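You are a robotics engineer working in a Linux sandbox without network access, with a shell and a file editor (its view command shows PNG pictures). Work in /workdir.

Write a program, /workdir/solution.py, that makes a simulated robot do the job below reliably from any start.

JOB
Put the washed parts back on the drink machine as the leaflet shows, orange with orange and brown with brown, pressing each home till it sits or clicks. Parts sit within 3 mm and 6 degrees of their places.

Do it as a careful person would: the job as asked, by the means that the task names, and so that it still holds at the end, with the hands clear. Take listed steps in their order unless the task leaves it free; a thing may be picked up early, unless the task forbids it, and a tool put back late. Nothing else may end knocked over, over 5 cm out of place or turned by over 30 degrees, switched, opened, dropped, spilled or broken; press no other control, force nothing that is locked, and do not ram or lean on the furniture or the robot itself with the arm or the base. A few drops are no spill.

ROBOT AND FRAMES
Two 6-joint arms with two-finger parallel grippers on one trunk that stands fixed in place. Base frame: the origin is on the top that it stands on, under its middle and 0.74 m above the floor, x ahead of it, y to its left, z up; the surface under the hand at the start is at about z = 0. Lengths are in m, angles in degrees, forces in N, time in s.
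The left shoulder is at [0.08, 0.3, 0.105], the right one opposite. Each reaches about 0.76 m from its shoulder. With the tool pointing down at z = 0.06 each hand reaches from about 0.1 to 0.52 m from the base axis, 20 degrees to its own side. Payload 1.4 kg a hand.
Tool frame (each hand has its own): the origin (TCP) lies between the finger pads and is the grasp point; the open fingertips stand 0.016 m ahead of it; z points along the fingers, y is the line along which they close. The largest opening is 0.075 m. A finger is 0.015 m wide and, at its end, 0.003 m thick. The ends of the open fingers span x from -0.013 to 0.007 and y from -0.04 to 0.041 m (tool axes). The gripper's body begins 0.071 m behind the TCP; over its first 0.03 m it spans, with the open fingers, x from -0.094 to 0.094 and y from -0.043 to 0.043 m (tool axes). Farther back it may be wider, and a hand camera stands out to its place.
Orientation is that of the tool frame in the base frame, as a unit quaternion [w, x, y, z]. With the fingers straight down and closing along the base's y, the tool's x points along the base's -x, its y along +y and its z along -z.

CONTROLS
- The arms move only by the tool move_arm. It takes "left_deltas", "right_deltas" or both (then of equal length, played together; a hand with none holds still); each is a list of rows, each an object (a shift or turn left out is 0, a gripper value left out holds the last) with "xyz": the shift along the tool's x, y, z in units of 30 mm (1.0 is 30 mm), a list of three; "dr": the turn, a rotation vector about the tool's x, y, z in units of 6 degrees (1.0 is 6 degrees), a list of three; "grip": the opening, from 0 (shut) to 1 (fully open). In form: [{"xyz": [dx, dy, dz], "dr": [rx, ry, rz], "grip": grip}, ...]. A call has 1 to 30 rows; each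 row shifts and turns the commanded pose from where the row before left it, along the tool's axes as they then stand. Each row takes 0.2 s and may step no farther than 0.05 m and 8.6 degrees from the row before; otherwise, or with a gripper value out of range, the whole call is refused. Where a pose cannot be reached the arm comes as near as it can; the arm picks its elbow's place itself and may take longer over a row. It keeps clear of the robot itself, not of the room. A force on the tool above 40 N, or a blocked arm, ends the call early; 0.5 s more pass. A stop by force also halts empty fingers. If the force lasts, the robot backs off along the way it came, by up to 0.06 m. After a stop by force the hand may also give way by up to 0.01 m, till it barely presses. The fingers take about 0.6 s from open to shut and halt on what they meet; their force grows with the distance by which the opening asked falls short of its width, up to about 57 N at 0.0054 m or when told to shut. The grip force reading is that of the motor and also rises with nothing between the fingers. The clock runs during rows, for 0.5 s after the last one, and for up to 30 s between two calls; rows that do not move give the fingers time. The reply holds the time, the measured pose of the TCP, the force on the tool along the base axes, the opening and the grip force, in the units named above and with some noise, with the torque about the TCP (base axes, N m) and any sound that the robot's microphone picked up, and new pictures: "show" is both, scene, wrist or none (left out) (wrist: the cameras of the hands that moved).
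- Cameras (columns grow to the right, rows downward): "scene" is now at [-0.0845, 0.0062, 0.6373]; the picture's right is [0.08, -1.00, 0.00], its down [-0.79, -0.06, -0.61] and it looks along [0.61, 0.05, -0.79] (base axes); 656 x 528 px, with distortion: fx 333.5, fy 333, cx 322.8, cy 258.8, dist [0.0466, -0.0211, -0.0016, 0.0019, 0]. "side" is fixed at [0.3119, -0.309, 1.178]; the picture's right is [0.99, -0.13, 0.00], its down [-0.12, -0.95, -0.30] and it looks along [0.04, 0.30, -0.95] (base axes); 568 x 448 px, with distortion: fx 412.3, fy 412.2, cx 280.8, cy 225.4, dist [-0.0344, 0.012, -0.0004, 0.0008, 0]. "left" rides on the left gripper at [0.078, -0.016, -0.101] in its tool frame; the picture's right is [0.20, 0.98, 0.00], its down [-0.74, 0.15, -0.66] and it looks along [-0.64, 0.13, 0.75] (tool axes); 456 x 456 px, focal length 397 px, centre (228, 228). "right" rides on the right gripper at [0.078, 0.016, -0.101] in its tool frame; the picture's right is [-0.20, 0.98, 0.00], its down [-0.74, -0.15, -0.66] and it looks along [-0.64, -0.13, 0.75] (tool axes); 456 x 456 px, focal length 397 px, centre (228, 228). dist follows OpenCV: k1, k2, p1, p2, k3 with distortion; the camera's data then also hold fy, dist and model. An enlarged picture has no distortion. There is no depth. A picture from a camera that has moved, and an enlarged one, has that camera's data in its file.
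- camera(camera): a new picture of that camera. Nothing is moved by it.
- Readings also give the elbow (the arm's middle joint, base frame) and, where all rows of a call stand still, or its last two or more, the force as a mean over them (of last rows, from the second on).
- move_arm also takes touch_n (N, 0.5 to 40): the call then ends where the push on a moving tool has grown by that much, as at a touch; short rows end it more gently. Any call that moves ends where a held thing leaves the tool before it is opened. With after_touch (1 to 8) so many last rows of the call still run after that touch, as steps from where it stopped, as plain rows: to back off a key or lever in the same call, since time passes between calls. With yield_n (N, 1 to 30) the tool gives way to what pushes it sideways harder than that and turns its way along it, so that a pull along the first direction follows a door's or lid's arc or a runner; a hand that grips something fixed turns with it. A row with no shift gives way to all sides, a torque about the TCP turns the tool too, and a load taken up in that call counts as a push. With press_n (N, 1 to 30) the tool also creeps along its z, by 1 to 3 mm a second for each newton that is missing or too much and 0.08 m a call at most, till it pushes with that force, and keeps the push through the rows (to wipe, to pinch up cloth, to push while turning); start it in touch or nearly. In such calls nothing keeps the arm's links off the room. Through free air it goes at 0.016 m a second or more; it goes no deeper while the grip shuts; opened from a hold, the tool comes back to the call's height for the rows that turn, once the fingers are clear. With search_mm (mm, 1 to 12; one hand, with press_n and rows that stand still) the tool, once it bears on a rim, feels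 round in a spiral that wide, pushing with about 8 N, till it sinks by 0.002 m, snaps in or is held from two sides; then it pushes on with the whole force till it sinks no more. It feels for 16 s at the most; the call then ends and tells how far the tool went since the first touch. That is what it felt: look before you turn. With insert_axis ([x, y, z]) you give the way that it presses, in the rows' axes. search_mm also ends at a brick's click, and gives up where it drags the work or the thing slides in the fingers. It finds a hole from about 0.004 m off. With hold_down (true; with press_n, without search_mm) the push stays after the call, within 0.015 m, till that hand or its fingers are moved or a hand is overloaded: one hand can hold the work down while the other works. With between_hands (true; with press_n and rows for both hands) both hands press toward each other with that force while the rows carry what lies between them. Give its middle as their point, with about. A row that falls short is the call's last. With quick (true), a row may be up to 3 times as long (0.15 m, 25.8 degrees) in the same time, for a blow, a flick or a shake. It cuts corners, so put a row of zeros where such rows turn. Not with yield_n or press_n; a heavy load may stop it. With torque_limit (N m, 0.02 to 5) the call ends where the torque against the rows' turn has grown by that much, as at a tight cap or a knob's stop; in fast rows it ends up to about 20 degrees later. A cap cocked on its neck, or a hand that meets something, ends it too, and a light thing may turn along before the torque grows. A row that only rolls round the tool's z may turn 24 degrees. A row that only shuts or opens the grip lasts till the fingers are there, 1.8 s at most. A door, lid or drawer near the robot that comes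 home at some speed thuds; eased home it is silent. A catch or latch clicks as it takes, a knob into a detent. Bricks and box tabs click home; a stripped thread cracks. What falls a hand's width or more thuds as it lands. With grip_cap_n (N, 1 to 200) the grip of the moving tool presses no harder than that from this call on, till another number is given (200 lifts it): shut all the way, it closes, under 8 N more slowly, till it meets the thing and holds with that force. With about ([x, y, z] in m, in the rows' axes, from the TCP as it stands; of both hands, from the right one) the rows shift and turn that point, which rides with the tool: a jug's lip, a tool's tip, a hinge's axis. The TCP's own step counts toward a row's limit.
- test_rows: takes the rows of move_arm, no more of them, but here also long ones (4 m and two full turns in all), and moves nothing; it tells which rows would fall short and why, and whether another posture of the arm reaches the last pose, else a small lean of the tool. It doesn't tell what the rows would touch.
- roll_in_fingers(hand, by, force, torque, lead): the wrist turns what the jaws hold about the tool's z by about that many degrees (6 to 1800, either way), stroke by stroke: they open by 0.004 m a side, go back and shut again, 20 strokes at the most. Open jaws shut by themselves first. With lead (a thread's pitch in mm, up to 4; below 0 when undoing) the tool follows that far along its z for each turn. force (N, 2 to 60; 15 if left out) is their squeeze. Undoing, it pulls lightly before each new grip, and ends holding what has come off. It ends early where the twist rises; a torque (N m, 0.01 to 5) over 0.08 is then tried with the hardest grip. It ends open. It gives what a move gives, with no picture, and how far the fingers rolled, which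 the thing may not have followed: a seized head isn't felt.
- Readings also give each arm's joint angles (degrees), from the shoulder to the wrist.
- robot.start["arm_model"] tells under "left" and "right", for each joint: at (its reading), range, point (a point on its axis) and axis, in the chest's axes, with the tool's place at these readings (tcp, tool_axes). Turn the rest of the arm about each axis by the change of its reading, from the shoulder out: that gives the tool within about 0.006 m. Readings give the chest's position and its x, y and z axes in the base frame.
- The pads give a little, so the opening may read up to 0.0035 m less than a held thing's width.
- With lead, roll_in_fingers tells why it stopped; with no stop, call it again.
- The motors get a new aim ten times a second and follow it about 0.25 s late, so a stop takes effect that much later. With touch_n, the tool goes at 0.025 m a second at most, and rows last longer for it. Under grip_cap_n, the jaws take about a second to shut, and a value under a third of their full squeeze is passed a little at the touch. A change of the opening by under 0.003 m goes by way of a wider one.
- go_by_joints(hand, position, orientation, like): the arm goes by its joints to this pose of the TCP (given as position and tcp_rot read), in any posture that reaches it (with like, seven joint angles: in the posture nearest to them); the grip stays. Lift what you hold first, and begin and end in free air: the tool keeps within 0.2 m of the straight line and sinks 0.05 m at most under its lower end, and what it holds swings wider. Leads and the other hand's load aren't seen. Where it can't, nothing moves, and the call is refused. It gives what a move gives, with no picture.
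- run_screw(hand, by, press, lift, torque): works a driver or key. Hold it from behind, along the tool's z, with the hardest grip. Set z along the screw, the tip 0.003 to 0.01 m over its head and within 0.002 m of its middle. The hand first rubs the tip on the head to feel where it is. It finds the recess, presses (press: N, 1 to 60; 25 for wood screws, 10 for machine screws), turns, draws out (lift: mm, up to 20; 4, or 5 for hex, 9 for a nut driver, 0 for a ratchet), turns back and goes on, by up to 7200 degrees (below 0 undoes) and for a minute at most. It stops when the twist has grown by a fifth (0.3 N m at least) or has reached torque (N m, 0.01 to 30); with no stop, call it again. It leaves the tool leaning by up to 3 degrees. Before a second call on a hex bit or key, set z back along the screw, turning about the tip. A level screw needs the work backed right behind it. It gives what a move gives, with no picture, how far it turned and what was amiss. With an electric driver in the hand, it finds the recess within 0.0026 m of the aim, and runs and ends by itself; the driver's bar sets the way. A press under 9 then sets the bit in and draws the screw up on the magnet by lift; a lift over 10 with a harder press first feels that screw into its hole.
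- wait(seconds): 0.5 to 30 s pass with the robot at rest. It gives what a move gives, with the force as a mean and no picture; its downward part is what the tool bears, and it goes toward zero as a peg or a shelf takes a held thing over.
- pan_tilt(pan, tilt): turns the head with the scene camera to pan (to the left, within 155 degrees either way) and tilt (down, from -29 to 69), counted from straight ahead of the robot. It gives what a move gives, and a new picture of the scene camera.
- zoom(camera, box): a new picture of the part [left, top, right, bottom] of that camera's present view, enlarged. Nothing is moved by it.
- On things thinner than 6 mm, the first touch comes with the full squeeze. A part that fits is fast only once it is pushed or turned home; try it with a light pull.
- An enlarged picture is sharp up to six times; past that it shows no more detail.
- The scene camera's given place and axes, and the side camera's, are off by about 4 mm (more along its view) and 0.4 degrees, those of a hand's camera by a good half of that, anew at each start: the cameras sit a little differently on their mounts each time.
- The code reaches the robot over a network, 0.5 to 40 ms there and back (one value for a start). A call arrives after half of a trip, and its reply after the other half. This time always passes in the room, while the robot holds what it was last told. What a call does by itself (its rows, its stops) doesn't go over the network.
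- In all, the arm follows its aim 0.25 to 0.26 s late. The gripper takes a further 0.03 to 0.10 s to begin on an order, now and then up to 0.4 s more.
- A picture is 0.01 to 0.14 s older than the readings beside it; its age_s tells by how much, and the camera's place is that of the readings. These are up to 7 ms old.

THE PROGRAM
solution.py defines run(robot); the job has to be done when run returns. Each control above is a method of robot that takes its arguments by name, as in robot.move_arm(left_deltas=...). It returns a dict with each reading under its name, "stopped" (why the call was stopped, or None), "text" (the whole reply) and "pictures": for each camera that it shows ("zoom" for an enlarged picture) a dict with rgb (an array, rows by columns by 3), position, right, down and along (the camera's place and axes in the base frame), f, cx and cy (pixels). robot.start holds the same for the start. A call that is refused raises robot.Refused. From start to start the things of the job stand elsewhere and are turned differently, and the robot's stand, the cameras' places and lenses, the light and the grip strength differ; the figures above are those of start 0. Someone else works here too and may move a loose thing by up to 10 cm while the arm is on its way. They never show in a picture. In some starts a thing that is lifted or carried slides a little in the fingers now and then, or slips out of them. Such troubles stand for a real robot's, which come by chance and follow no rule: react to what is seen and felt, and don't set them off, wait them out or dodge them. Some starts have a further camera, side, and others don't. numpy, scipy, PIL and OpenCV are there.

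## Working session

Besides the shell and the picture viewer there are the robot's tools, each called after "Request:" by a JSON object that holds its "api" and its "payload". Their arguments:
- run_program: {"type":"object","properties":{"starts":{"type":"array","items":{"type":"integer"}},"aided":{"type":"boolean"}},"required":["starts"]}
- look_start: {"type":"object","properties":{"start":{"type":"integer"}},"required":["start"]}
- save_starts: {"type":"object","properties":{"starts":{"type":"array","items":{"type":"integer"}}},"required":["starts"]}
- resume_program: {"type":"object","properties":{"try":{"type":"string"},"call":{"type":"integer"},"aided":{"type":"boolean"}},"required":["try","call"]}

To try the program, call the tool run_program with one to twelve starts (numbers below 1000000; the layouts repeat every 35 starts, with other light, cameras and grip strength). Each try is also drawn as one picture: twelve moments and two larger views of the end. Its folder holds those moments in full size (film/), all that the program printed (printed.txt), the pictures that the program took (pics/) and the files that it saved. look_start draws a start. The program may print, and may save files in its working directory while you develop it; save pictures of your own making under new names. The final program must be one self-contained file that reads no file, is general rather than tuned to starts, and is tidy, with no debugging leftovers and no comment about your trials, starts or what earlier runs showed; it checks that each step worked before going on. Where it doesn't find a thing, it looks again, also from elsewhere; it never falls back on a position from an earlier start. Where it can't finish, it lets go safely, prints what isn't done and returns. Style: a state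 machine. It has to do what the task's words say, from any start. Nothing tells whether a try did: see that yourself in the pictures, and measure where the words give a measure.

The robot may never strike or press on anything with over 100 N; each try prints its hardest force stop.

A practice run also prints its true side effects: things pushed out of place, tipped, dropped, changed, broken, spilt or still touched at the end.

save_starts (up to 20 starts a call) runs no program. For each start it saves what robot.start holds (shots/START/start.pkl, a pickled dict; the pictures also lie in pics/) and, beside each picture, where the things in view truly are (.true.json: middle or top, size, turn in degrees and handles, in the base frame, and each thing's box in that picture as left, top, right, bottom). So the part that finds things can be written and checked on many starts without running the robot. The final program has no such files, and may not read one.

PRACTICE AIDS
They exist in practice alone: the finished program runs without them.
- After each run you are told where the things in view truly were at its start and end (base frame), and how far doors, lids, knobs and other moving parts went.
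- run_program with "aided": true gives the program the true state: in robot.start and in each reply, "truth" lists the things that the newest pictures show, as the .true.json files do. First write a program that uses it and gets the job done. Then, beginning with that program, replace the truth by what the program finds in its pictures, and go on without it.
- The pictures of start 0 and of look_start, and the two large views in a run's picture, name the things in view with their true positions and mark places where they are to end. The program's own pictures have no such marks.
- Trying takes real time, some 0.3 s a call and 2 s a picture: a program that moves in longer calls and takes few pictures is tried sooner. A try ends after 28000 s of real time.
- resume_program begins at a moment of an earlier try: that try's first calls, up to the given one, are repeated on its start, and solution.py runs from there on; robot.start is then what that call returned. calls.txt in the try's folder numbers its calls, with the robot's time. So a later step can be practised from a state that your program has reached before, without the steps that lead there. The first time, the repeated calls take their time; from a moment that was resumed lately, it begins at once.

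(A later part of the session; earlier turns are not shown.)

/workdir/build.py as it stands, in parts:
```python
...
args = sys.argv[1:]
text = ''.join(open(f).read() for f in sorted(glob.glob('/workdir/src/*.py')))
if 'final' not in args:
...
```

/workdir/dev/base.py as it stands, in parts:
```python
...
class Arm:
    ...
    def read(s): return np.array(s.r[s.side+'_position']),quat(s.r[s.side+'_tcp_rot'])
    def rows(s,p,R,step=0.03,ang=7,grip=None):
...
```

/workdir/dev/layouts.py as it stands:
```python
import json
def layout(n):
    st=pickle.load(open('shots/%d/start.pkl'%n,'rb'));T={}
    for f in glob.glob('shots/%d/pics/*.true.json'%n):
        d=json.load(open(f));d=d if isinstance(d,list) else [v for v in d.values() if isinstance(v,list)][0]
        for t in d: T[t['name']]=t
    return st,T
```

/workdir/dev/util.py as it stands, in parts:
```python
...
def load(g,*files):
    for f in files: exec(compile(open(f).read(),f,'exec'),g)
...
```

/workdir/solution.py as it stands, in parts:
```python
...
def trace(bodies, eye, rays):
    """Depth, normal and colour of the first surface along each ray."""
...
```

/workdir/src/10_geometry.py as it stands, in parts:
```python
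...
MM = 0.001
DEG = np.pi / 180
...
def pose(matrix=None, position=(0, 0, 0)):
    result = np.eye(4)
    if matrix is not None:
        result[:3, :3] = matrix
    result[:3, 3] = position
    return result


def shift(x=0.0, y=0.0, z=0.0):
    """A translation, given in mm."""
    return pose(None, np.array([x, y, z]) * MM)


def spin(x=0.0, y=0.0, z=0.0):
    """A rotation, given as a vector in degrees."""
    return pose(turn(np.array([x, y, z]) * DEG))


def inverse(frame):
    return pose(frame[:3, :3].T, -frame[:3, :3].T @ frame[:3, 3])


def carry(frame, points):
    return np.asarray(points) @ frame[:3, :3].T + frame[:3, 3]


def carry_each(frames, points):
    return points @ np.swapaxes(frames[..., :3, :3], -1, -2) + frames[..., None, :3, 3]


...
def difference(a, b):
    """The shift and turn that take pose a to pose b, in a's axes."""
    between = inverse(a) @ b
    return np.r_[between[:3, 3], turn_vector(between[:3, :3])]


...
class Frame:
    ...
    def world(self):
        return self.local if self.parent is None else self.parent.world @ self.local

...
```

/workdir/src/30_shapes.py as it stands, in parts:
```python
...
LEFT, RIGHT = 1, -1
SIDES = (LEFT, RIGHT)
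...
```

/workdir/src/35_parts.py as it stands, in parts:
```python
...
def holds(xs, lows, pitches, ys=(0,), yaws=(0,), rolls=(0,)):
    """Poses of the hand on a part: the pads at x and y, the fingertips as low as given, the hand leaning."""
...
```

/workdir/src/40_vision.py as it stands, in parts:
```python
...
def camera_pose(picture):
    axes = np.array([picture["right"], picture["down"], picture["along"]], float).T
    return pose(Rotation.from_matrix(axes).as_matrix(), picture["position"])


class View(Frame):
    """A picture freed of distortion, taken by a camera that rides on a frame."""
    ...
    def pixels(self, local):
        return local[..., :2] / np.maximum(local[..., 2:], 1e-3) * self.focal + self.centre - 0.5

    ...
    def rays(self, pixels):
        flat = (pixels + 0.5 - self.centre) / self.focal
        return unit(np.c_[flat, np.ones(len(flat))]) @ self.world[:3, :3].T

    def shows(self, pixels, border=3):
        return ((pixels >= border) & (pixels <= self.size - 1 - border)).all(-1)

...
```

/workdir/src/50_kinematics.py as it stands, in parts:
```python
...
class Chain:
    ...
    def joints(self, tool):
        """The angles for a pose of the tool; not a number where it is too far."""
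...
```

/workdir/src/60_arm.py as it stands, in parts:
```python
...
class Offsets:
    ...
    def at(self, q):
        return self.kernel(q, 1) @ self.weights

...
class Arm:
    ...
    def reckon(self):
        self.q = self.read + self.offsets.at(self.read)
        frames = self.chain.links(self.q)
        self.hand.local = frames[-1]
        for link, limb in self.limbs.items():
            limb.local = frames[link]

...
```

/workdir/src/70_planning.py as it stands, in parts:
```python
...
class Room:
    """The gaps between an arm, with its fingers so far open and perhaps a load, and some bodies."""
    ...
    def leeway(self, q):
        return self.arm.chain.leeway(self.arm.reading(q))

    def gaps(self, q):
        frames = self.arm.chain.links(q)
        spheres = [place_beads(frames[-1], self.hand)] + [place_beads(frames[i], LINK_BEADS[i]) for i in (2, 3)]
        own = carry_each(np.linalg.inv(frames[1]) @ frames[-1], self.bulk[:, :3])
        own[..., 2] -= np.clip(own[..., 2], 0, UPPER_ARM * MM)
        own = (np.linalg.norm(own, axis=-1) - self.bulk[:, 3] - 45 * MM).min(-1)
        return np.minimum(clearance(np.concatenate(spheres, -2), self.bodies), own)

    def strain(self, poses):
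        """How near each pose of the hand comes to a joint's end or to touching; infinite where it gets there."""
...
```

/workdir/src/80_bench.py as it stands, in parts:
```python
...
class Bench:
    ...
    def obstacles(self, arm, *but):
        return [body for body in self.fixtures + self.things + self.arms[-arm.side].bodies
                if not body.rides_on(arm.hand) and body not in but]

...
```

View /workdir/pics/a.png

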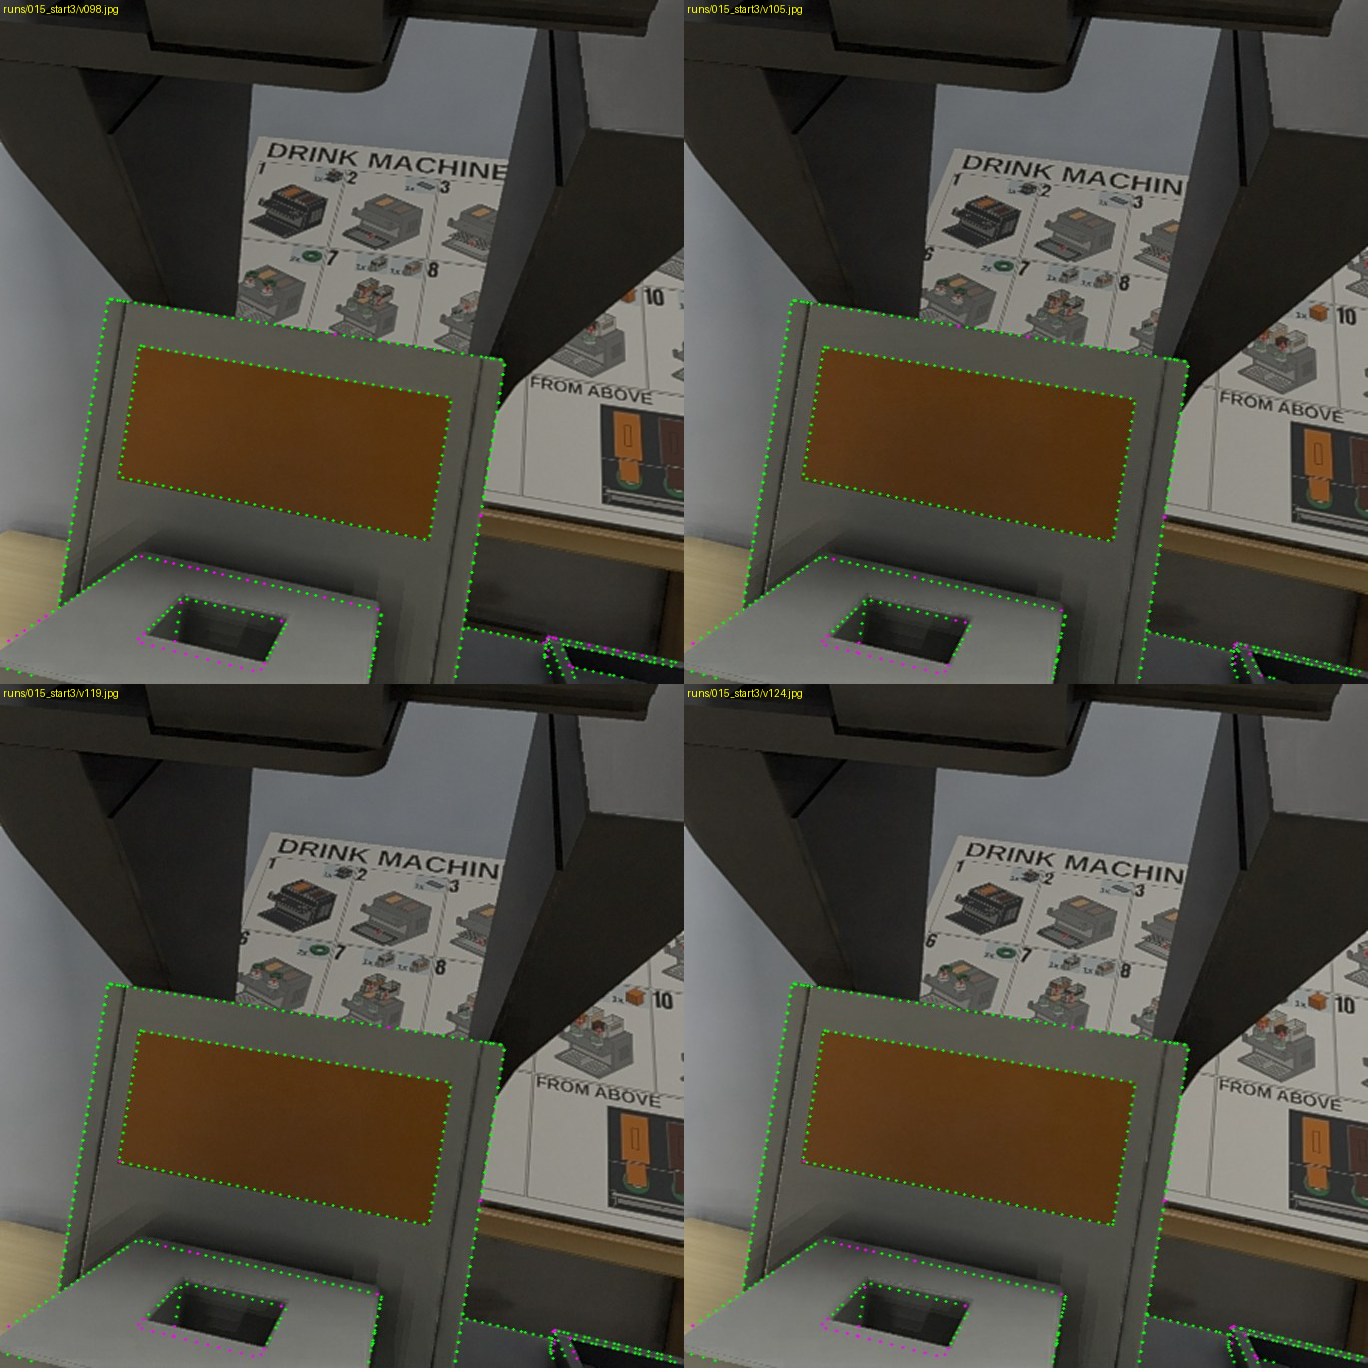

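View /workdir/runs/015_start3/film.png

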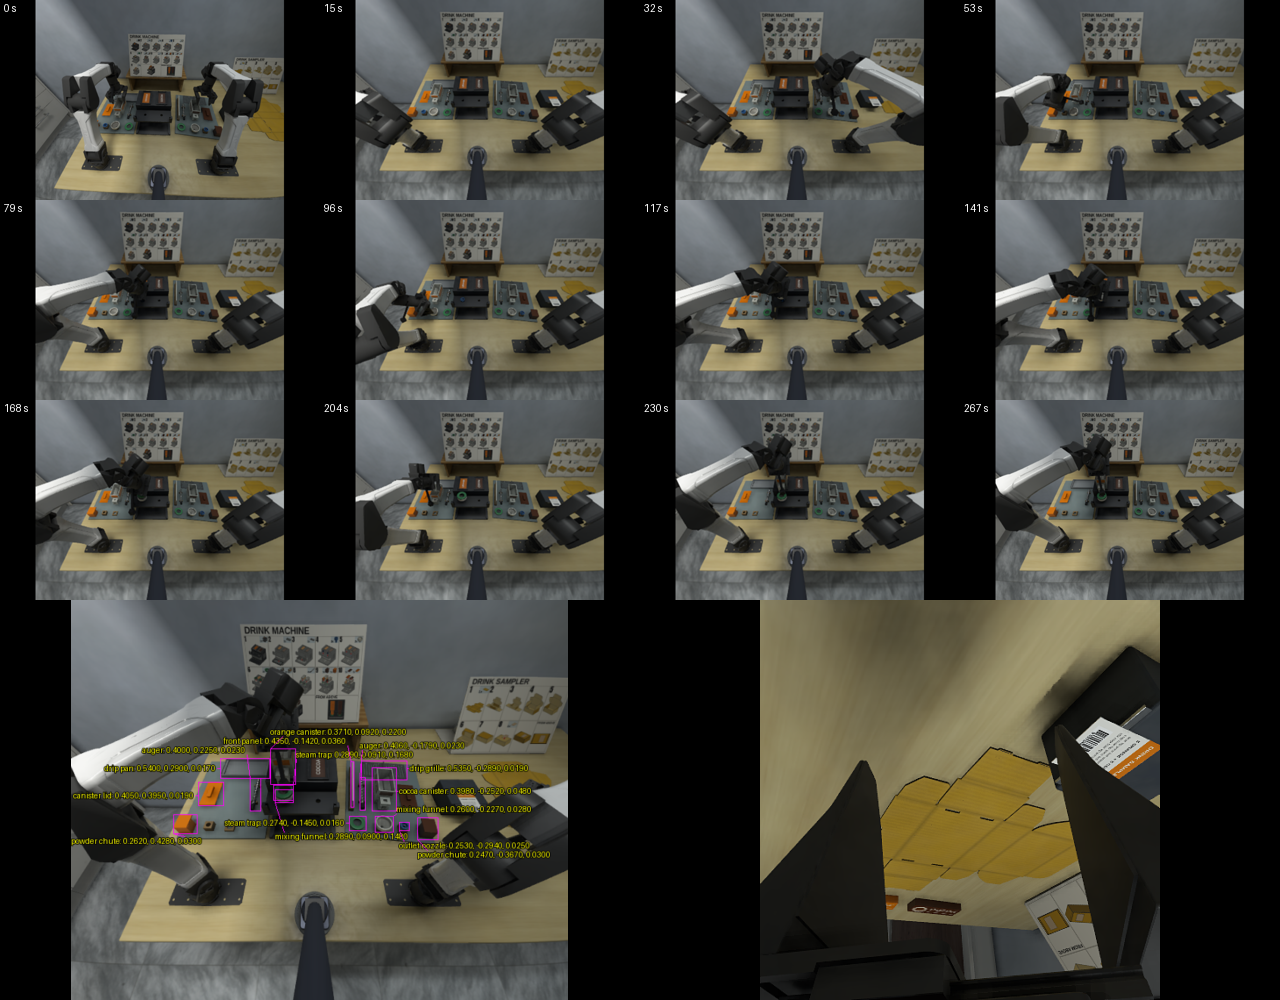

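View /workdir/pics/leaf.png

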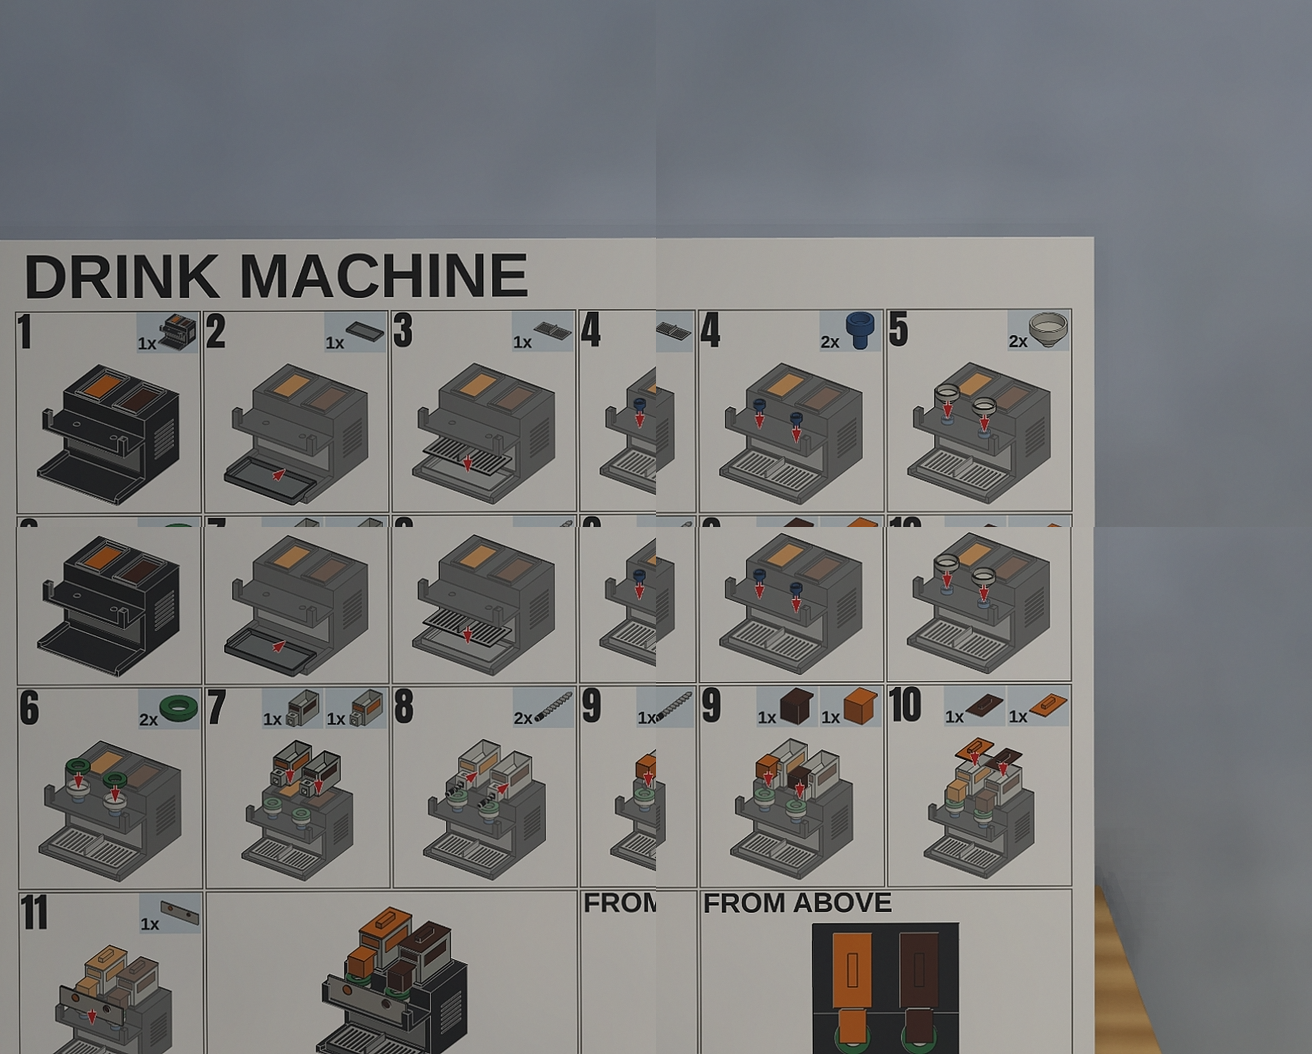

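```bash
cd /workdir
cat dev/feas.py | head -30; python3 - <<'E'
import pickle,numpy as np
d=pickle.load(open('runs/015_start3/calls.pkl','rb'))
for c in d['calls'][5:8]:
    print(c[0],c[1],c[2]['pictures'])
print(d['calls'][0][2].keys())
print(d['calls'][0][2]['pictures']['left'])
E
cat shots/3/pics/000_scene.true.json | head -c 1200
```

```text
import sys;sys.path[:0]=['dev','.']
from util import *
load(globals(),'src/10_geometry.py','src/20_solids.py','src/30_shapes.py','src/50_kinematics.py','dev/layouts.py')
MOUNT={1:pose(None,[.0782,-.016,-.1008])@spin(-34.33,-27.92,74.74),-1:pose(None,[.0780,.016,-.1001])@spin(-29.5,-36.2,96.8)}
DOWN=spin(y=180)
def grasp(x,y,low,yaw,pitch,roll=0):
    if roll: return spin(x=roll)@grasp(x,y,low,yaw,pitch)
    R=spin(z=yaw)@spin(y=-pitch)@DOWN;lowest=carry(R,np.array([(6,0,16),(-8,0,16),(-31,0,-13)])*MM)[:,2].min()
    pad=carry(R,np.array([-3,0,7])*MM);return pose(R[:3,:3],[x*MM-pad[0],y*MM-pad[1],low*MM-lowest])
LAY=dict(canister=(0,0,8),auger=(0,-73,23),lid=(5,97,8),funnel=(-140,-10,9),nozzle=(-140,57,9),chute=(-138,130,8),trap=(-135,-93,8))
HOME=dict(pan=(-11.2,0,8),grille=(-11.2,0,18.2),nozzle=(0,50,104),funnel=(0,50,127),trap=(0,50,159),canister=(87,50,172),auger=(78,50,195.3),chute=(21.5,50,178.4),lid=(101.7,50,247),panel=(-38.2,0,124.6))
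ENTRY=dict(pan=(-110,0,5),grille=(-60,0,15),nozzle=(0,0,28),funnel=(0,0,17),trap=(0,0,13),canister=(0,0,15),auger=(-145,0,0),chute=(0,0,47),lid=(0,0,13),panel=(0,0,42))
OPEN=dict(pan=14,grille=16,nozzle=42,funnel=70,trap=70,canister=75,auger=30,chute=58,lid=30,panel=20)
def world(n):
    st,T=layout(n);M=Body('machine',machine_shape(),shift(291,40 if n!=13 else -60));B=[M,Body('table',table_shape(),None,M),Body('ko',keep_out_shape(),None,M),Body('mast',Shape(Turned([(0,0),(52,0),(52,50),(0,50)],UNKNOWN),Turned([(0,50),(30,50),(30,500),(0,500)],UNKNOWN,(-15,0,0))))];P={}
    for s,k in((1,'orange canister'),(-1,'cocoa canister')):
        m=Body('mat',mat_shape(s),pose(None,[*T[k]['centre'][:2],0])@spin(z=T[k]['yaw']+90));B.append(m);B.append(Body('base',Shape(Turned([(0,0),(45,0),(45,140),(0,140)],UNKNOWN)),shift(60,300*s)))
        it={k:shift(x,y*s,z) for k,(x,y,z) in LAY.items()};it.update({'pan':shift(140,-8,8)} if s>0 else {'grille':shift(140,-22,8),'panel':shift(25,113,8)@spin(z=90)})
        for k,L in it.items(): P[k,s]=Body(k,globals()[k+'_shape'](s),L,m)
    return st,M,B,P
def rate(C,poses,opening,bodies):
    q=C.joints(poses);lee=C.leeway(q);gap=np.full(lee.shape,-1.);ok=lee>0
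    if ok.any():
        L=C.links(q[ok]);H=place_beads(L[-1],hand_beads(MOUNT[C.side],opening*MM));S=np.concatenate([H]+[place_beads(L[i],LINK_BEADS[i]) for i in(2,3)],-2)
        U=place_beads(L[1],LINK_BEADS[1]);self=(np.linalg.norm(H[:,-40:,None,:3]-U[:,None,:,:3],axis=-1)-H[:,-40:,None,3]-U[:,None,:,3]).min((1,2))
        gap[ok]=np.minimum(clearance(S,bodies),self)
    return lee.min(-1),gap.min(-1)/MM
FAM=dict(pan=[(-46.3,y,4.5,w,p) for y in range(-60,61,15) for w in(90,-90) for p in(-20,-10,0,10,20,30)],grille=[(x,0,8,0,p) for x in(-28,-14,0,14) for p in range(0,61,5)],
 nozzle=[(0,0,22.5,0,p) for p in range(0,51,5)],funnel=[(0,0,22,0,p) for p in range(0,51,5)],trap=[(0,0,6,0,p) for p in range(0,51,5)],
 canister=[(10,0,l,0,p) for l in(45,58) for p in range(10,61,5)],auger=[(x,0,-5,0,p,r) for x in(-65,-20,-5,10) for p in range(10,61,10) for r in(-30,-15,0,15,30)],chute=[(x,0,l,0,p) for x in(-15,-7) for l in(10,22) for p in range(0,61,5)],lid=[(x,0,10,0,p) for x in(-14,0) for p in range(10,66,5)],
pan_tilt {'pan': 0, 'tilt': 52} {'scene': {'position': array([-8.410e-02,  1.000e-04,  6.375e-01]), 'right': array([ 6.e-04, -1.e+00,  0.e+00]), 'down': array([-7.880e-01, -5.000e-04, -6.157e-01]), 'along': array([ 6.157e-01,  4.000e-04, -7.880e-01]), 'f': 268.1, 'cx': 322.8, 'cy': 258.8, 'fy': 267.7, 'dist': array([ 0.0466, -0.0211, -0.0016,  0.0019,  0.    ]), 'model': 'radial', 'age_s': 0.105}}
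zoom {'camera': 'scene', 'box': [196.46256537960534, 169.42335245698825, 415.12923204627197, 345.42335245698825]} {'zoom': {'position': array([-8.410e-02,  1.000e-04,  6.375e-01]), 'right': array([ 6.e-04, -1.e+00,  0.e+00]), 'down': array([-7.880e-01, -5.000e-04, -6.156e-01]), 'along': array([ 6.156e-01,  4.000e-04, -7.880e-01]), 'f': 805.7, 'cx': 378.7, 'cy': 267.4, 'age_s': 0.089}}
zoom {'camera': 'scene', 'box': [105.56654208705179, 167.35324389407742, 324.23320875371843, 343.3532438940774]} {'zoom': {'position': array([-8.410e-02,  1.000e-04,  6.375e-01]), 'right': array([ 6.e-04, -1.e+00,  0.e+00]), 'down': array([-7.880e-01, -5.000e-04, -6.156e-01]), 'along': array([ 6.156e-01,  4.000e-04, -7.880e-01]), 'f': 806.1, 'cx': 647.0, 'cy': 273.2, 'age_s': 0.082}}
dict_keys(['stopped', 'text', 'time', 'left_position', 'left_tcp_rot', 'left_force', 'left_ft_torque', 'left_width', 'left_finger_force', 'left_joint angles', 'left_elbow', 'right_position', 'right_tcp_rot', 'right_force', 'right_ft_torque', 'right_width', 'right_finger_force', 'right_joint angles', 'right_elbow', 'chest position', 'chest axes', 'head pan, tilt', 'pictures', 'arm_model'])
{'position': array([0.3205, 0.2782, 0.2139]), 'right': array([-0.2105,  0.9775, -0.0122]), 'down': array([0.7436, 0.1683, 0.6471]), 'along': array([ 0.6346,  0.1271, -0.7623]), 'f': 396.8, 'cx': 228.0, 'cy': 228.0, 'age_s': 0.1}
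{"time_s": 0.0, "things": [{"name": "mixing funnel", "centre": [0.26, 0.288, 0.028], "size": [0.054, 0.054, 0.037], "yaw": -90.0, "tilt": 0, "foot_top_z": [0.009, 0.046], "box": [198, 319, 223, 342]}, {"name": "steam trap", "centre": [0.265, 0.205, 0.016], "size": [0.054, 0.054, 0.015], "yaw": -90.0, "tilt": 0, "foot_top_z": [0.008, 0.023], "box": [235, 324, 258, 345]}, {"name": "auger", "centre": [0.4, 0.225, 0.023], "size": [0.016, 0.151, 0.016], "yaw": -90.0, "tilt": 0, "foot_top_z": [0.015, 0.03], "box": [241, 271, 258, 314]}, {"name": "mixing funnel", "centre": [0.26, -0.227, 0.028], "size": [0.054, 0.054, 0.037], "yaw": -96.0, "tilt": 0, "foot_top_z": [0.009, 0.046], "box": [409, 326, 434, 349]}, {"name": "steam trap", "centre": [0.274, -0.145, 0.016], "size": [0.054, 0.054, 0.015], "yaw": -96.0, "tilt": 0, "foot_top_z": [0.008, 0.023], "box": [374, 325, 396, 346]}, {"name": "auger", "centre": [0.406, -0.179, 0.023], "size": [0.016, 0.151, 0.016], "yaw": -96.0, "tilt": 0, "foot_top_z": [0.015, 0.03], "box": [388, 273, 395, 317]}, {"name": "drip pan", "centre": [0.54, 0.29, 0.017], "size": [0.19, 0.095, 0.018], "yaw": -90.0, "tilt": 0, "foot_top_z": [0.008, 0.026], "box": [207
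```

```bash
cd /workdir && cat > dev/sim.py <<'E'
"""offline bench from saved starts: exec(open('dev/sim.py').read())"""
import sys,glob,pickle,time,json
exec(''.join(open(f).read() for f in sorted(glob.glob('/workdir/src/*.py'))))
exec(open('/workdir/dev/layouts.py').read())
np.set_printoptions(precision=2,suppress=True,linewidth=200)
U6=np.array([1e3]*3+[1/DEG]*3)
def six(T): return difference(np.eye(4),T)*U6
class Fake:
    def __init__(s,start): s.start=start
def bench(n):
    st,T=layout(n);b=Bench(Fake(st));b.machine.local=shift(289,40 if n!=13 else -60)
    for s,k in((1,'orange canister'),(-1,'cocoa canister')): b.mats[s].local=pose(None,[*T[k]['centre'][:2],0])@spin(z=T[k]['yaw']+90)
    b.head.local=camera_pose(st['pictures']['scene']);b.overview=View(st['pictures']['scene'],b.head)
    return b
def put_arm(a,T,width=75):
    a.read=a.chain.joints(T);a.width=width
    for s,f in zip(SIDES,a.fingers): f.local=shift(y=s*width/2)
    a.reckon()
def render(b,frame,f=397,size=(456,456),centre=None,k=1,flip=False):
    v=View(dict(f=f/k,cx=(centre or size)[0]/(1 if centre else 2)/k,cy=(centre or size)[1]/(1 if centre else 2)/k,rgb=np.zeros((size[1]//k,size[0]//k,3))),frame)
    px=np.stack(np.meshgrid(np.arange(v.size[0]),np.arange(v.size[1])),-1).reshape(-1,2).astype(float)
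    d,n,c=trace(b.scene,v.world[:3,3],v.rays(px));c[c[:,0]<0]=(150,120,170)
    im=(c*(0.6+0.3*n[:,2:]+0.15*n[:,1:2])*1.3).clip(0,255).reshape(v.size[1],v.size[0],3).astype(np.uint8)
    return im[::-1,::-1] if flip else im
E
cat > dev/watch.py <<'E'
exec(open('dev/sim.py').read())
def hand_at(x,y,z,yaw=0,pitch=0): return shift(x,y,z)@spin(z=yaw)@spin(y=180-pitch)
for n in (3,13):
  b=bench(n)
  for p in b.parts: p.parent=b.machine;p.local=p.home
  for s in SIDES:
    a=b.arms[s];put_arm(b.arms[-s],hand_at(150,-470*s,190,-50*s,15));room=Room(a,b.obstacles(a),75);out=[]
    G=[(x,y,z,w,p) for x in range(-140,1,20) for y in range(110,231,20) for z in range(140,301,20) for w in range(20,101,10) for p in range(10,61,10)]
    H=b.machine.world@np.array([hand_at(x,y*s,z,-w*s,p) for x,y,z,w,p in G]);q=a.chain.joints(H);ok=room.leeway(q)>8
    v=View(dict(f=397,cx=228,cy=228,rgb=np.zeros((456,456,3))),None)
    pts=carry(b.machine.world,np.array([(0,-50*s,110),(50,-50*s,255),(150,-50*s,255),(150,-50*s,175),(-38,-100*s,150),(-38,0,150)])*MM)
    loc=carry_each(np.linalg.inv(H@a.eye.local),pts);px=v.pixels(loc);ok&=v.shows(px,15).all(-1)
    i=np.flatnonzero(ok);g=room.gaps(q[i]);i=i[g>.03];print(n,s,len(i))
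    cam=carry(inverse(b.machine.world),(H[i]@a.eye.local)[:,:3,3])/MM
    globals()['S%d_%d'%(n,s+1)]={G[k]:(c.round(),px[k].mean(0).round(),room.leeway(q[k]).round()) for k,c in zip(i,cam)}
common=set(S3_0)&set(S3_2)&set(S13_0)&set(S13_2);print(len(common))
for k in sorted(common)[::max(1,len(common)//50)]: print(k,*S3_0[k],S3_2[k][2],S13_2[k][2],S13_0[k][2])
E
python3 dev/watch.py
```

```text
3 1 1148
3 -1 3655
13 1 4268
13 -1 685
648
(-140, 110, 160, 40, 30) [-240. -173.  208.] [290. 326.] 28.0 21.0 29.0 19.0
(-140, 110, 200, 50, 40) [-232. -195.  226.] [230. 240.] 31.0 22.0 32.0 20.0
(-140, 110, 220, 60, 30) [-213. -204.  268.] [187. 271.] 19.0 12.0 20.0 10.0
(-140, 110, 240, 60, 60) [-217. -211.  222.] [161. 111.] 37.0 28.0 38.0 26.0
(-140, 110, 280, 70, 50) [-198. -224.  284.] [116. 120.] 28.0 16.0 30.0 11.0
(-140, 130, 220, 40, 60) [-247. -198.  202.] [277. 113.] 30.0 20.0 30.0 14.0
(-140, 130, 260, 40, 50) [-247. -199.  264.] [277. 121.] 22.0 13.0 23.0 11.0
(-140, 150, 260, 50, 50) [-234. -237.  264.] [244. 132.] 24.0 16.0 26.0 11.0
(-120, 110, 200, 60, 40) [-196. -209.  226.] [200. 243.] 34.0 24.0 36.0 21.0
(-120, 110, 220, 60, 50) [-197. -212.  224.] [191. 176.] 41.0 29.0 43.0 25.0
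(-120, 110, 240, 70, 40) [-178. -221.  266.] [149. 204.] 26.0 15.0 28.0 11.0
(-120, 130, 200, 40, 30) [-220. -193.  248.] [315. 275.] 20.0 15.0 21.0 13.0
(-120, 130, 220, 60, 30) [-193. -224.  268.] [218. 268.] 18.0 11.0 20.0 8.0
(-120, 130, 260, 40, 50) [-227. -199.  264.] [291. 113.] 25.0 19.0 27.0 17.0
(-120, 150, 220, 60, 50) [-197. -252.  224.] [219. 177.] 35.0 19.0 38.0 9.0
(-100, 110, 220, 40, 40) [-205. -177.  246.] [303. 199.] 28.0 22.0 29.0 21.0
(-100, 110, 260, 40, 40) [-205. -177.  286.] [295. 153.] 19.0 15.0 20.0 14.0
(-100, 130, 200, 50, 40) [-192. -215.  226.] [278. 231.] 33.0 24.0 34.0 21.0
(-100, 130, 220, 70, 50) [-158. -244.  224.] [177. 180.] 38.0 20.0 41.0 13.0
(-100, 130, 260, 60, 40) [-176. -229.  286.] [223. 175.] 21.0 12.0 23.0 8.0
(-100, 150, 220, 40, 50) [-207. -219.  224.] [331. 152.] 35.0 26.0 36.0 23.0
(-100, 150, 260, 50, 50) [-194. -237.  264.] [276. 119.] 30.0 19.0 31.0 13.0
(-80, 110, 240, 40, 40) [-185. -177.  266.] [316. 167.] 26.0 21.0 26.0 19.0
(-80, 110, 260, 50, 40) [-172. -195.  286.] [269. 155.] 23.0 17.0 24.0 15.0
(-80, 130, 200, 60, 30) [-153. -224.  248.] [256. 280.] 24.0 17.0 25.0 14.0
(-80, 130, 240, 50, 30) [-168. -210.  288.] [294. 227.] 16.0 10.0 16.0 8.0
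(-80, 150, 160, 60, 30) [-153. -244.  208.] [275. 329.] 31.0 22.0 33.0 19.0
(-80, 150, 200, 70, 40) [-138. -261.  226.] [217. 243.] 30.0 15.0 33.0 10.0
(-80, 150, 260, 50, 40) [-172. -235.  286.] [299. 162.] 21.0 12.0 22.0 9.0
(-80, 170, 200, 60, 50) [-157. -272.  204.] [269. 189.] 35.0 18.0 35.0 10.0
(-80, 210, 160, 60, 30) [-153. -304.  208.] [309. 329.] 25.0 12.0 27.0 8.0
(-60, 110, 260, 70, 50) [-118. -224.  264.] [197. 118.] 34.0 20.0 36.0 15.0
(-60, 130, 220, 60, 40) [-136. -229.  246.] [267. 206.] 31.0 21.0 33.0 18.0
(-60, 130, 240, 70, 50) [-118. -244.  244.] [213. 146.] 36.0 19.0 38.0 12.0
(-60, 150, 180, 60, 40) [-136. -249.  206.] [286. 254.] 37.0 25.0 39.0 21.0
(-60, 150, 200, 70, 50) [-118. -264.  204.] [231. 194.] 38.0 20.0 39.0 13.0
(-60, 150, 240, 60, 40) [-136. -249.  266.] [275. 187.] 25.0 14.0 27.0 10.0
(-60, 170, 160, 80, 30) [ -96. -283.  208.] [207. 340.] 25.0 13.0 28.0 9.0
(-60, 170, 220, 60, 50) [-137. -272.  224.] [284. 163.] 36.0 17.0 39.0 10.0
(-60, 190, 180, 60, 40) [-136. -289.  206.] [307. 254.] 32.0 17.0 35.0 12.0
(-40, 110, 240, 70, 40) [ -98. -221.  266.] [229. 181.] 27.0 17.0 28.0 14.0
(-40, 130, 240, 70, 50) [ -98. -244.  244.] [234. 140.] 36.0 20.0 39.0 14.0
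(-40, 170, 160, 80, 40) [ -77. -289.  186.] [225. 289.] 32.0 15.0 35.0 10.0
(-40, 190, 140, 70, 40) [ -98. -301.  166.] [284. 302.] 33.0 21.0 33.0 16.0
(-40, 190, 180, 60, 40) [-116. -289.  206.] [327. 250.] 33.0 19.0 36.0 15.0
(-40, 210, 160, 70, 30) [ -95. -315.  208.] [295. 331.] 24.0 12.0 27.0 9.0
(-20, 130, 240, 70, 40) [ -78. -241.  266.] [263. 179.] 25.0 14.0 27.0 10.0
(-20, 170, 160, 80, 30) [ -56. -283.  208.] [251. 334.] 25.0 15.0 27.0 12.0
(-20, 170, 240, 60, 40) [ -96. -269.  266.] [327. 177.] 24.0 13.0 26.0 9.0
(-20, 190, 160, 80, 30) [ -56. -303.  208.] [257. 335.] 23.0 12.0 25.0 9.0
(-20, 210, 160, 70, 30) [ -75. -315.  208.] [316. 328.] 25.0 14.0 27.0 11.0
(0, 170, 160, 80, 50) [ -38. -292.  164.] [263. 237.] 31.0 18.0 33.0 12.0
(0, 190, 140, 80, 50) [ -38. -312.  144.] [271. 257.] 29.0 16.0 31.0 11.0
(0, 210, 140, 70, 50) [ -58. -324.  144.] [325. 246.] 31.0 21.0 31.0 15.0
```

```bash
cd /workdir && cat > dev/watch2.py <<'E'
exec(open('dev/sim.py').read())
def hand_at(x,y,z,yaw=0,pitch=0): return shift(x,y,z)@spin(z=yaw)@spin(y=180-pitch)
b=bench(3);rows=[]
def zoomed(frame,f,pt,k):
    loc=carry(inverse(frame.world),pt);F=f*k*200/456
    return render(b,frame,F,(200,200),(100-loc[0]/loc[2]*F,100-loc[1]/loc[2]*F),flip=frame is not b.head)
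for p in b.parts:
    k=p.kind;s=p.side;a=b.arms[s];w=b.arms[-s];put_arm(w,b.machine.world@hand_at(-70,-160*s,230,60*s,40))
    home=b.machine.world@p.home;T=np.array([spin(z=360*i/k.turns) for i in range(k.turns)]);H=(T[:,None]@k.holds[None]).reshape(-1,4,4)
    room=Room(a,b.obstacles(a,p),k.width+8);out=dict(pan=100,grille=35).get(p.name,k.depth+4);at=home@shift(*np.array(k.way)*-out)
    if p.name=='grille': at=home@shift(-35,0,12)
    st=room.strain(at@H)+room.strain(at@shift(*np.array(k.way)*-12)@H);h=H[st.argmin()];print(p.title,st.min(),six(at@h).round())
    put_arm(a,at@h,k.width);p.parent=None;p.local=at
    pt=p.middle if p.name!='auger' else carry(at,[.06,0,0])
    if s==RIGHT or p.name=='pan': rows.append(np.vstack([render(b,a.eye,397*200/456,(200,200),flip=True),zoomed(w.eye,397,pt,2),zoomed(b.head,268*456/528,pt,6)]))
    p.parent=b.machine;p.local=p.home
im=np.vstack([np.hstack(rows[:5]),np.hstack(rows[5:])]);cv2.imwrite('pics/a.png',cv2.resize(im[...,::-1],None,fx=1.2,fy=1.2))
E
python3 dev/watch2.py
```

```text
pan 0.9754673312318904 [131. -15.  30. 116. 116. -21.]
grille 0.8209777174458234 [208.  40.  52.   0. 140.   0.]
left nozzle 0.757201365341568 [282.  92. 167.  18. 134.  -7.]
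right nozzle 0.7631259775998691 [282. -12. 167. -18. 134.   7.]
left funnel 0.8025811348524406 [282.  90. 178.   0. 135.   0.]
right funnel 0.8496116918215595 [282. -12. 178. -18. 134.   7.]
left trap 0.9073673237124422 [283.  94. 190.  35. 131. -15.]
right trap 0.8944598173554763 [283. -14. 190. -35. 131.  15.]
left canister 0.5324229474781298 [379.  90. 241.   0. 125.   0.]
right canister 0.7474600454806817 [379. -10. 254.   0. 125.   0.]
left auger 0.7170531146591865 [214.  93. 205.  -8. 129. -17.]
right auger 0.734428652448648 [214. -13. 205.   8. 129.  17.]
left chute 0.8035348361884995 [288.  90. 257.   0. 125.   0.]
right chute 0.9867789224608727 [288. -10. 256.   0. 120.   0.]
left lid 0.8135762915706806 [383.  90. 279.   0. 120.   0.]
right lid 0.9038616687023081 [383. -10. 279.   0. 120.   0.]
panel inf [ 251.  113.  201. -104. -104.  -38.]
```

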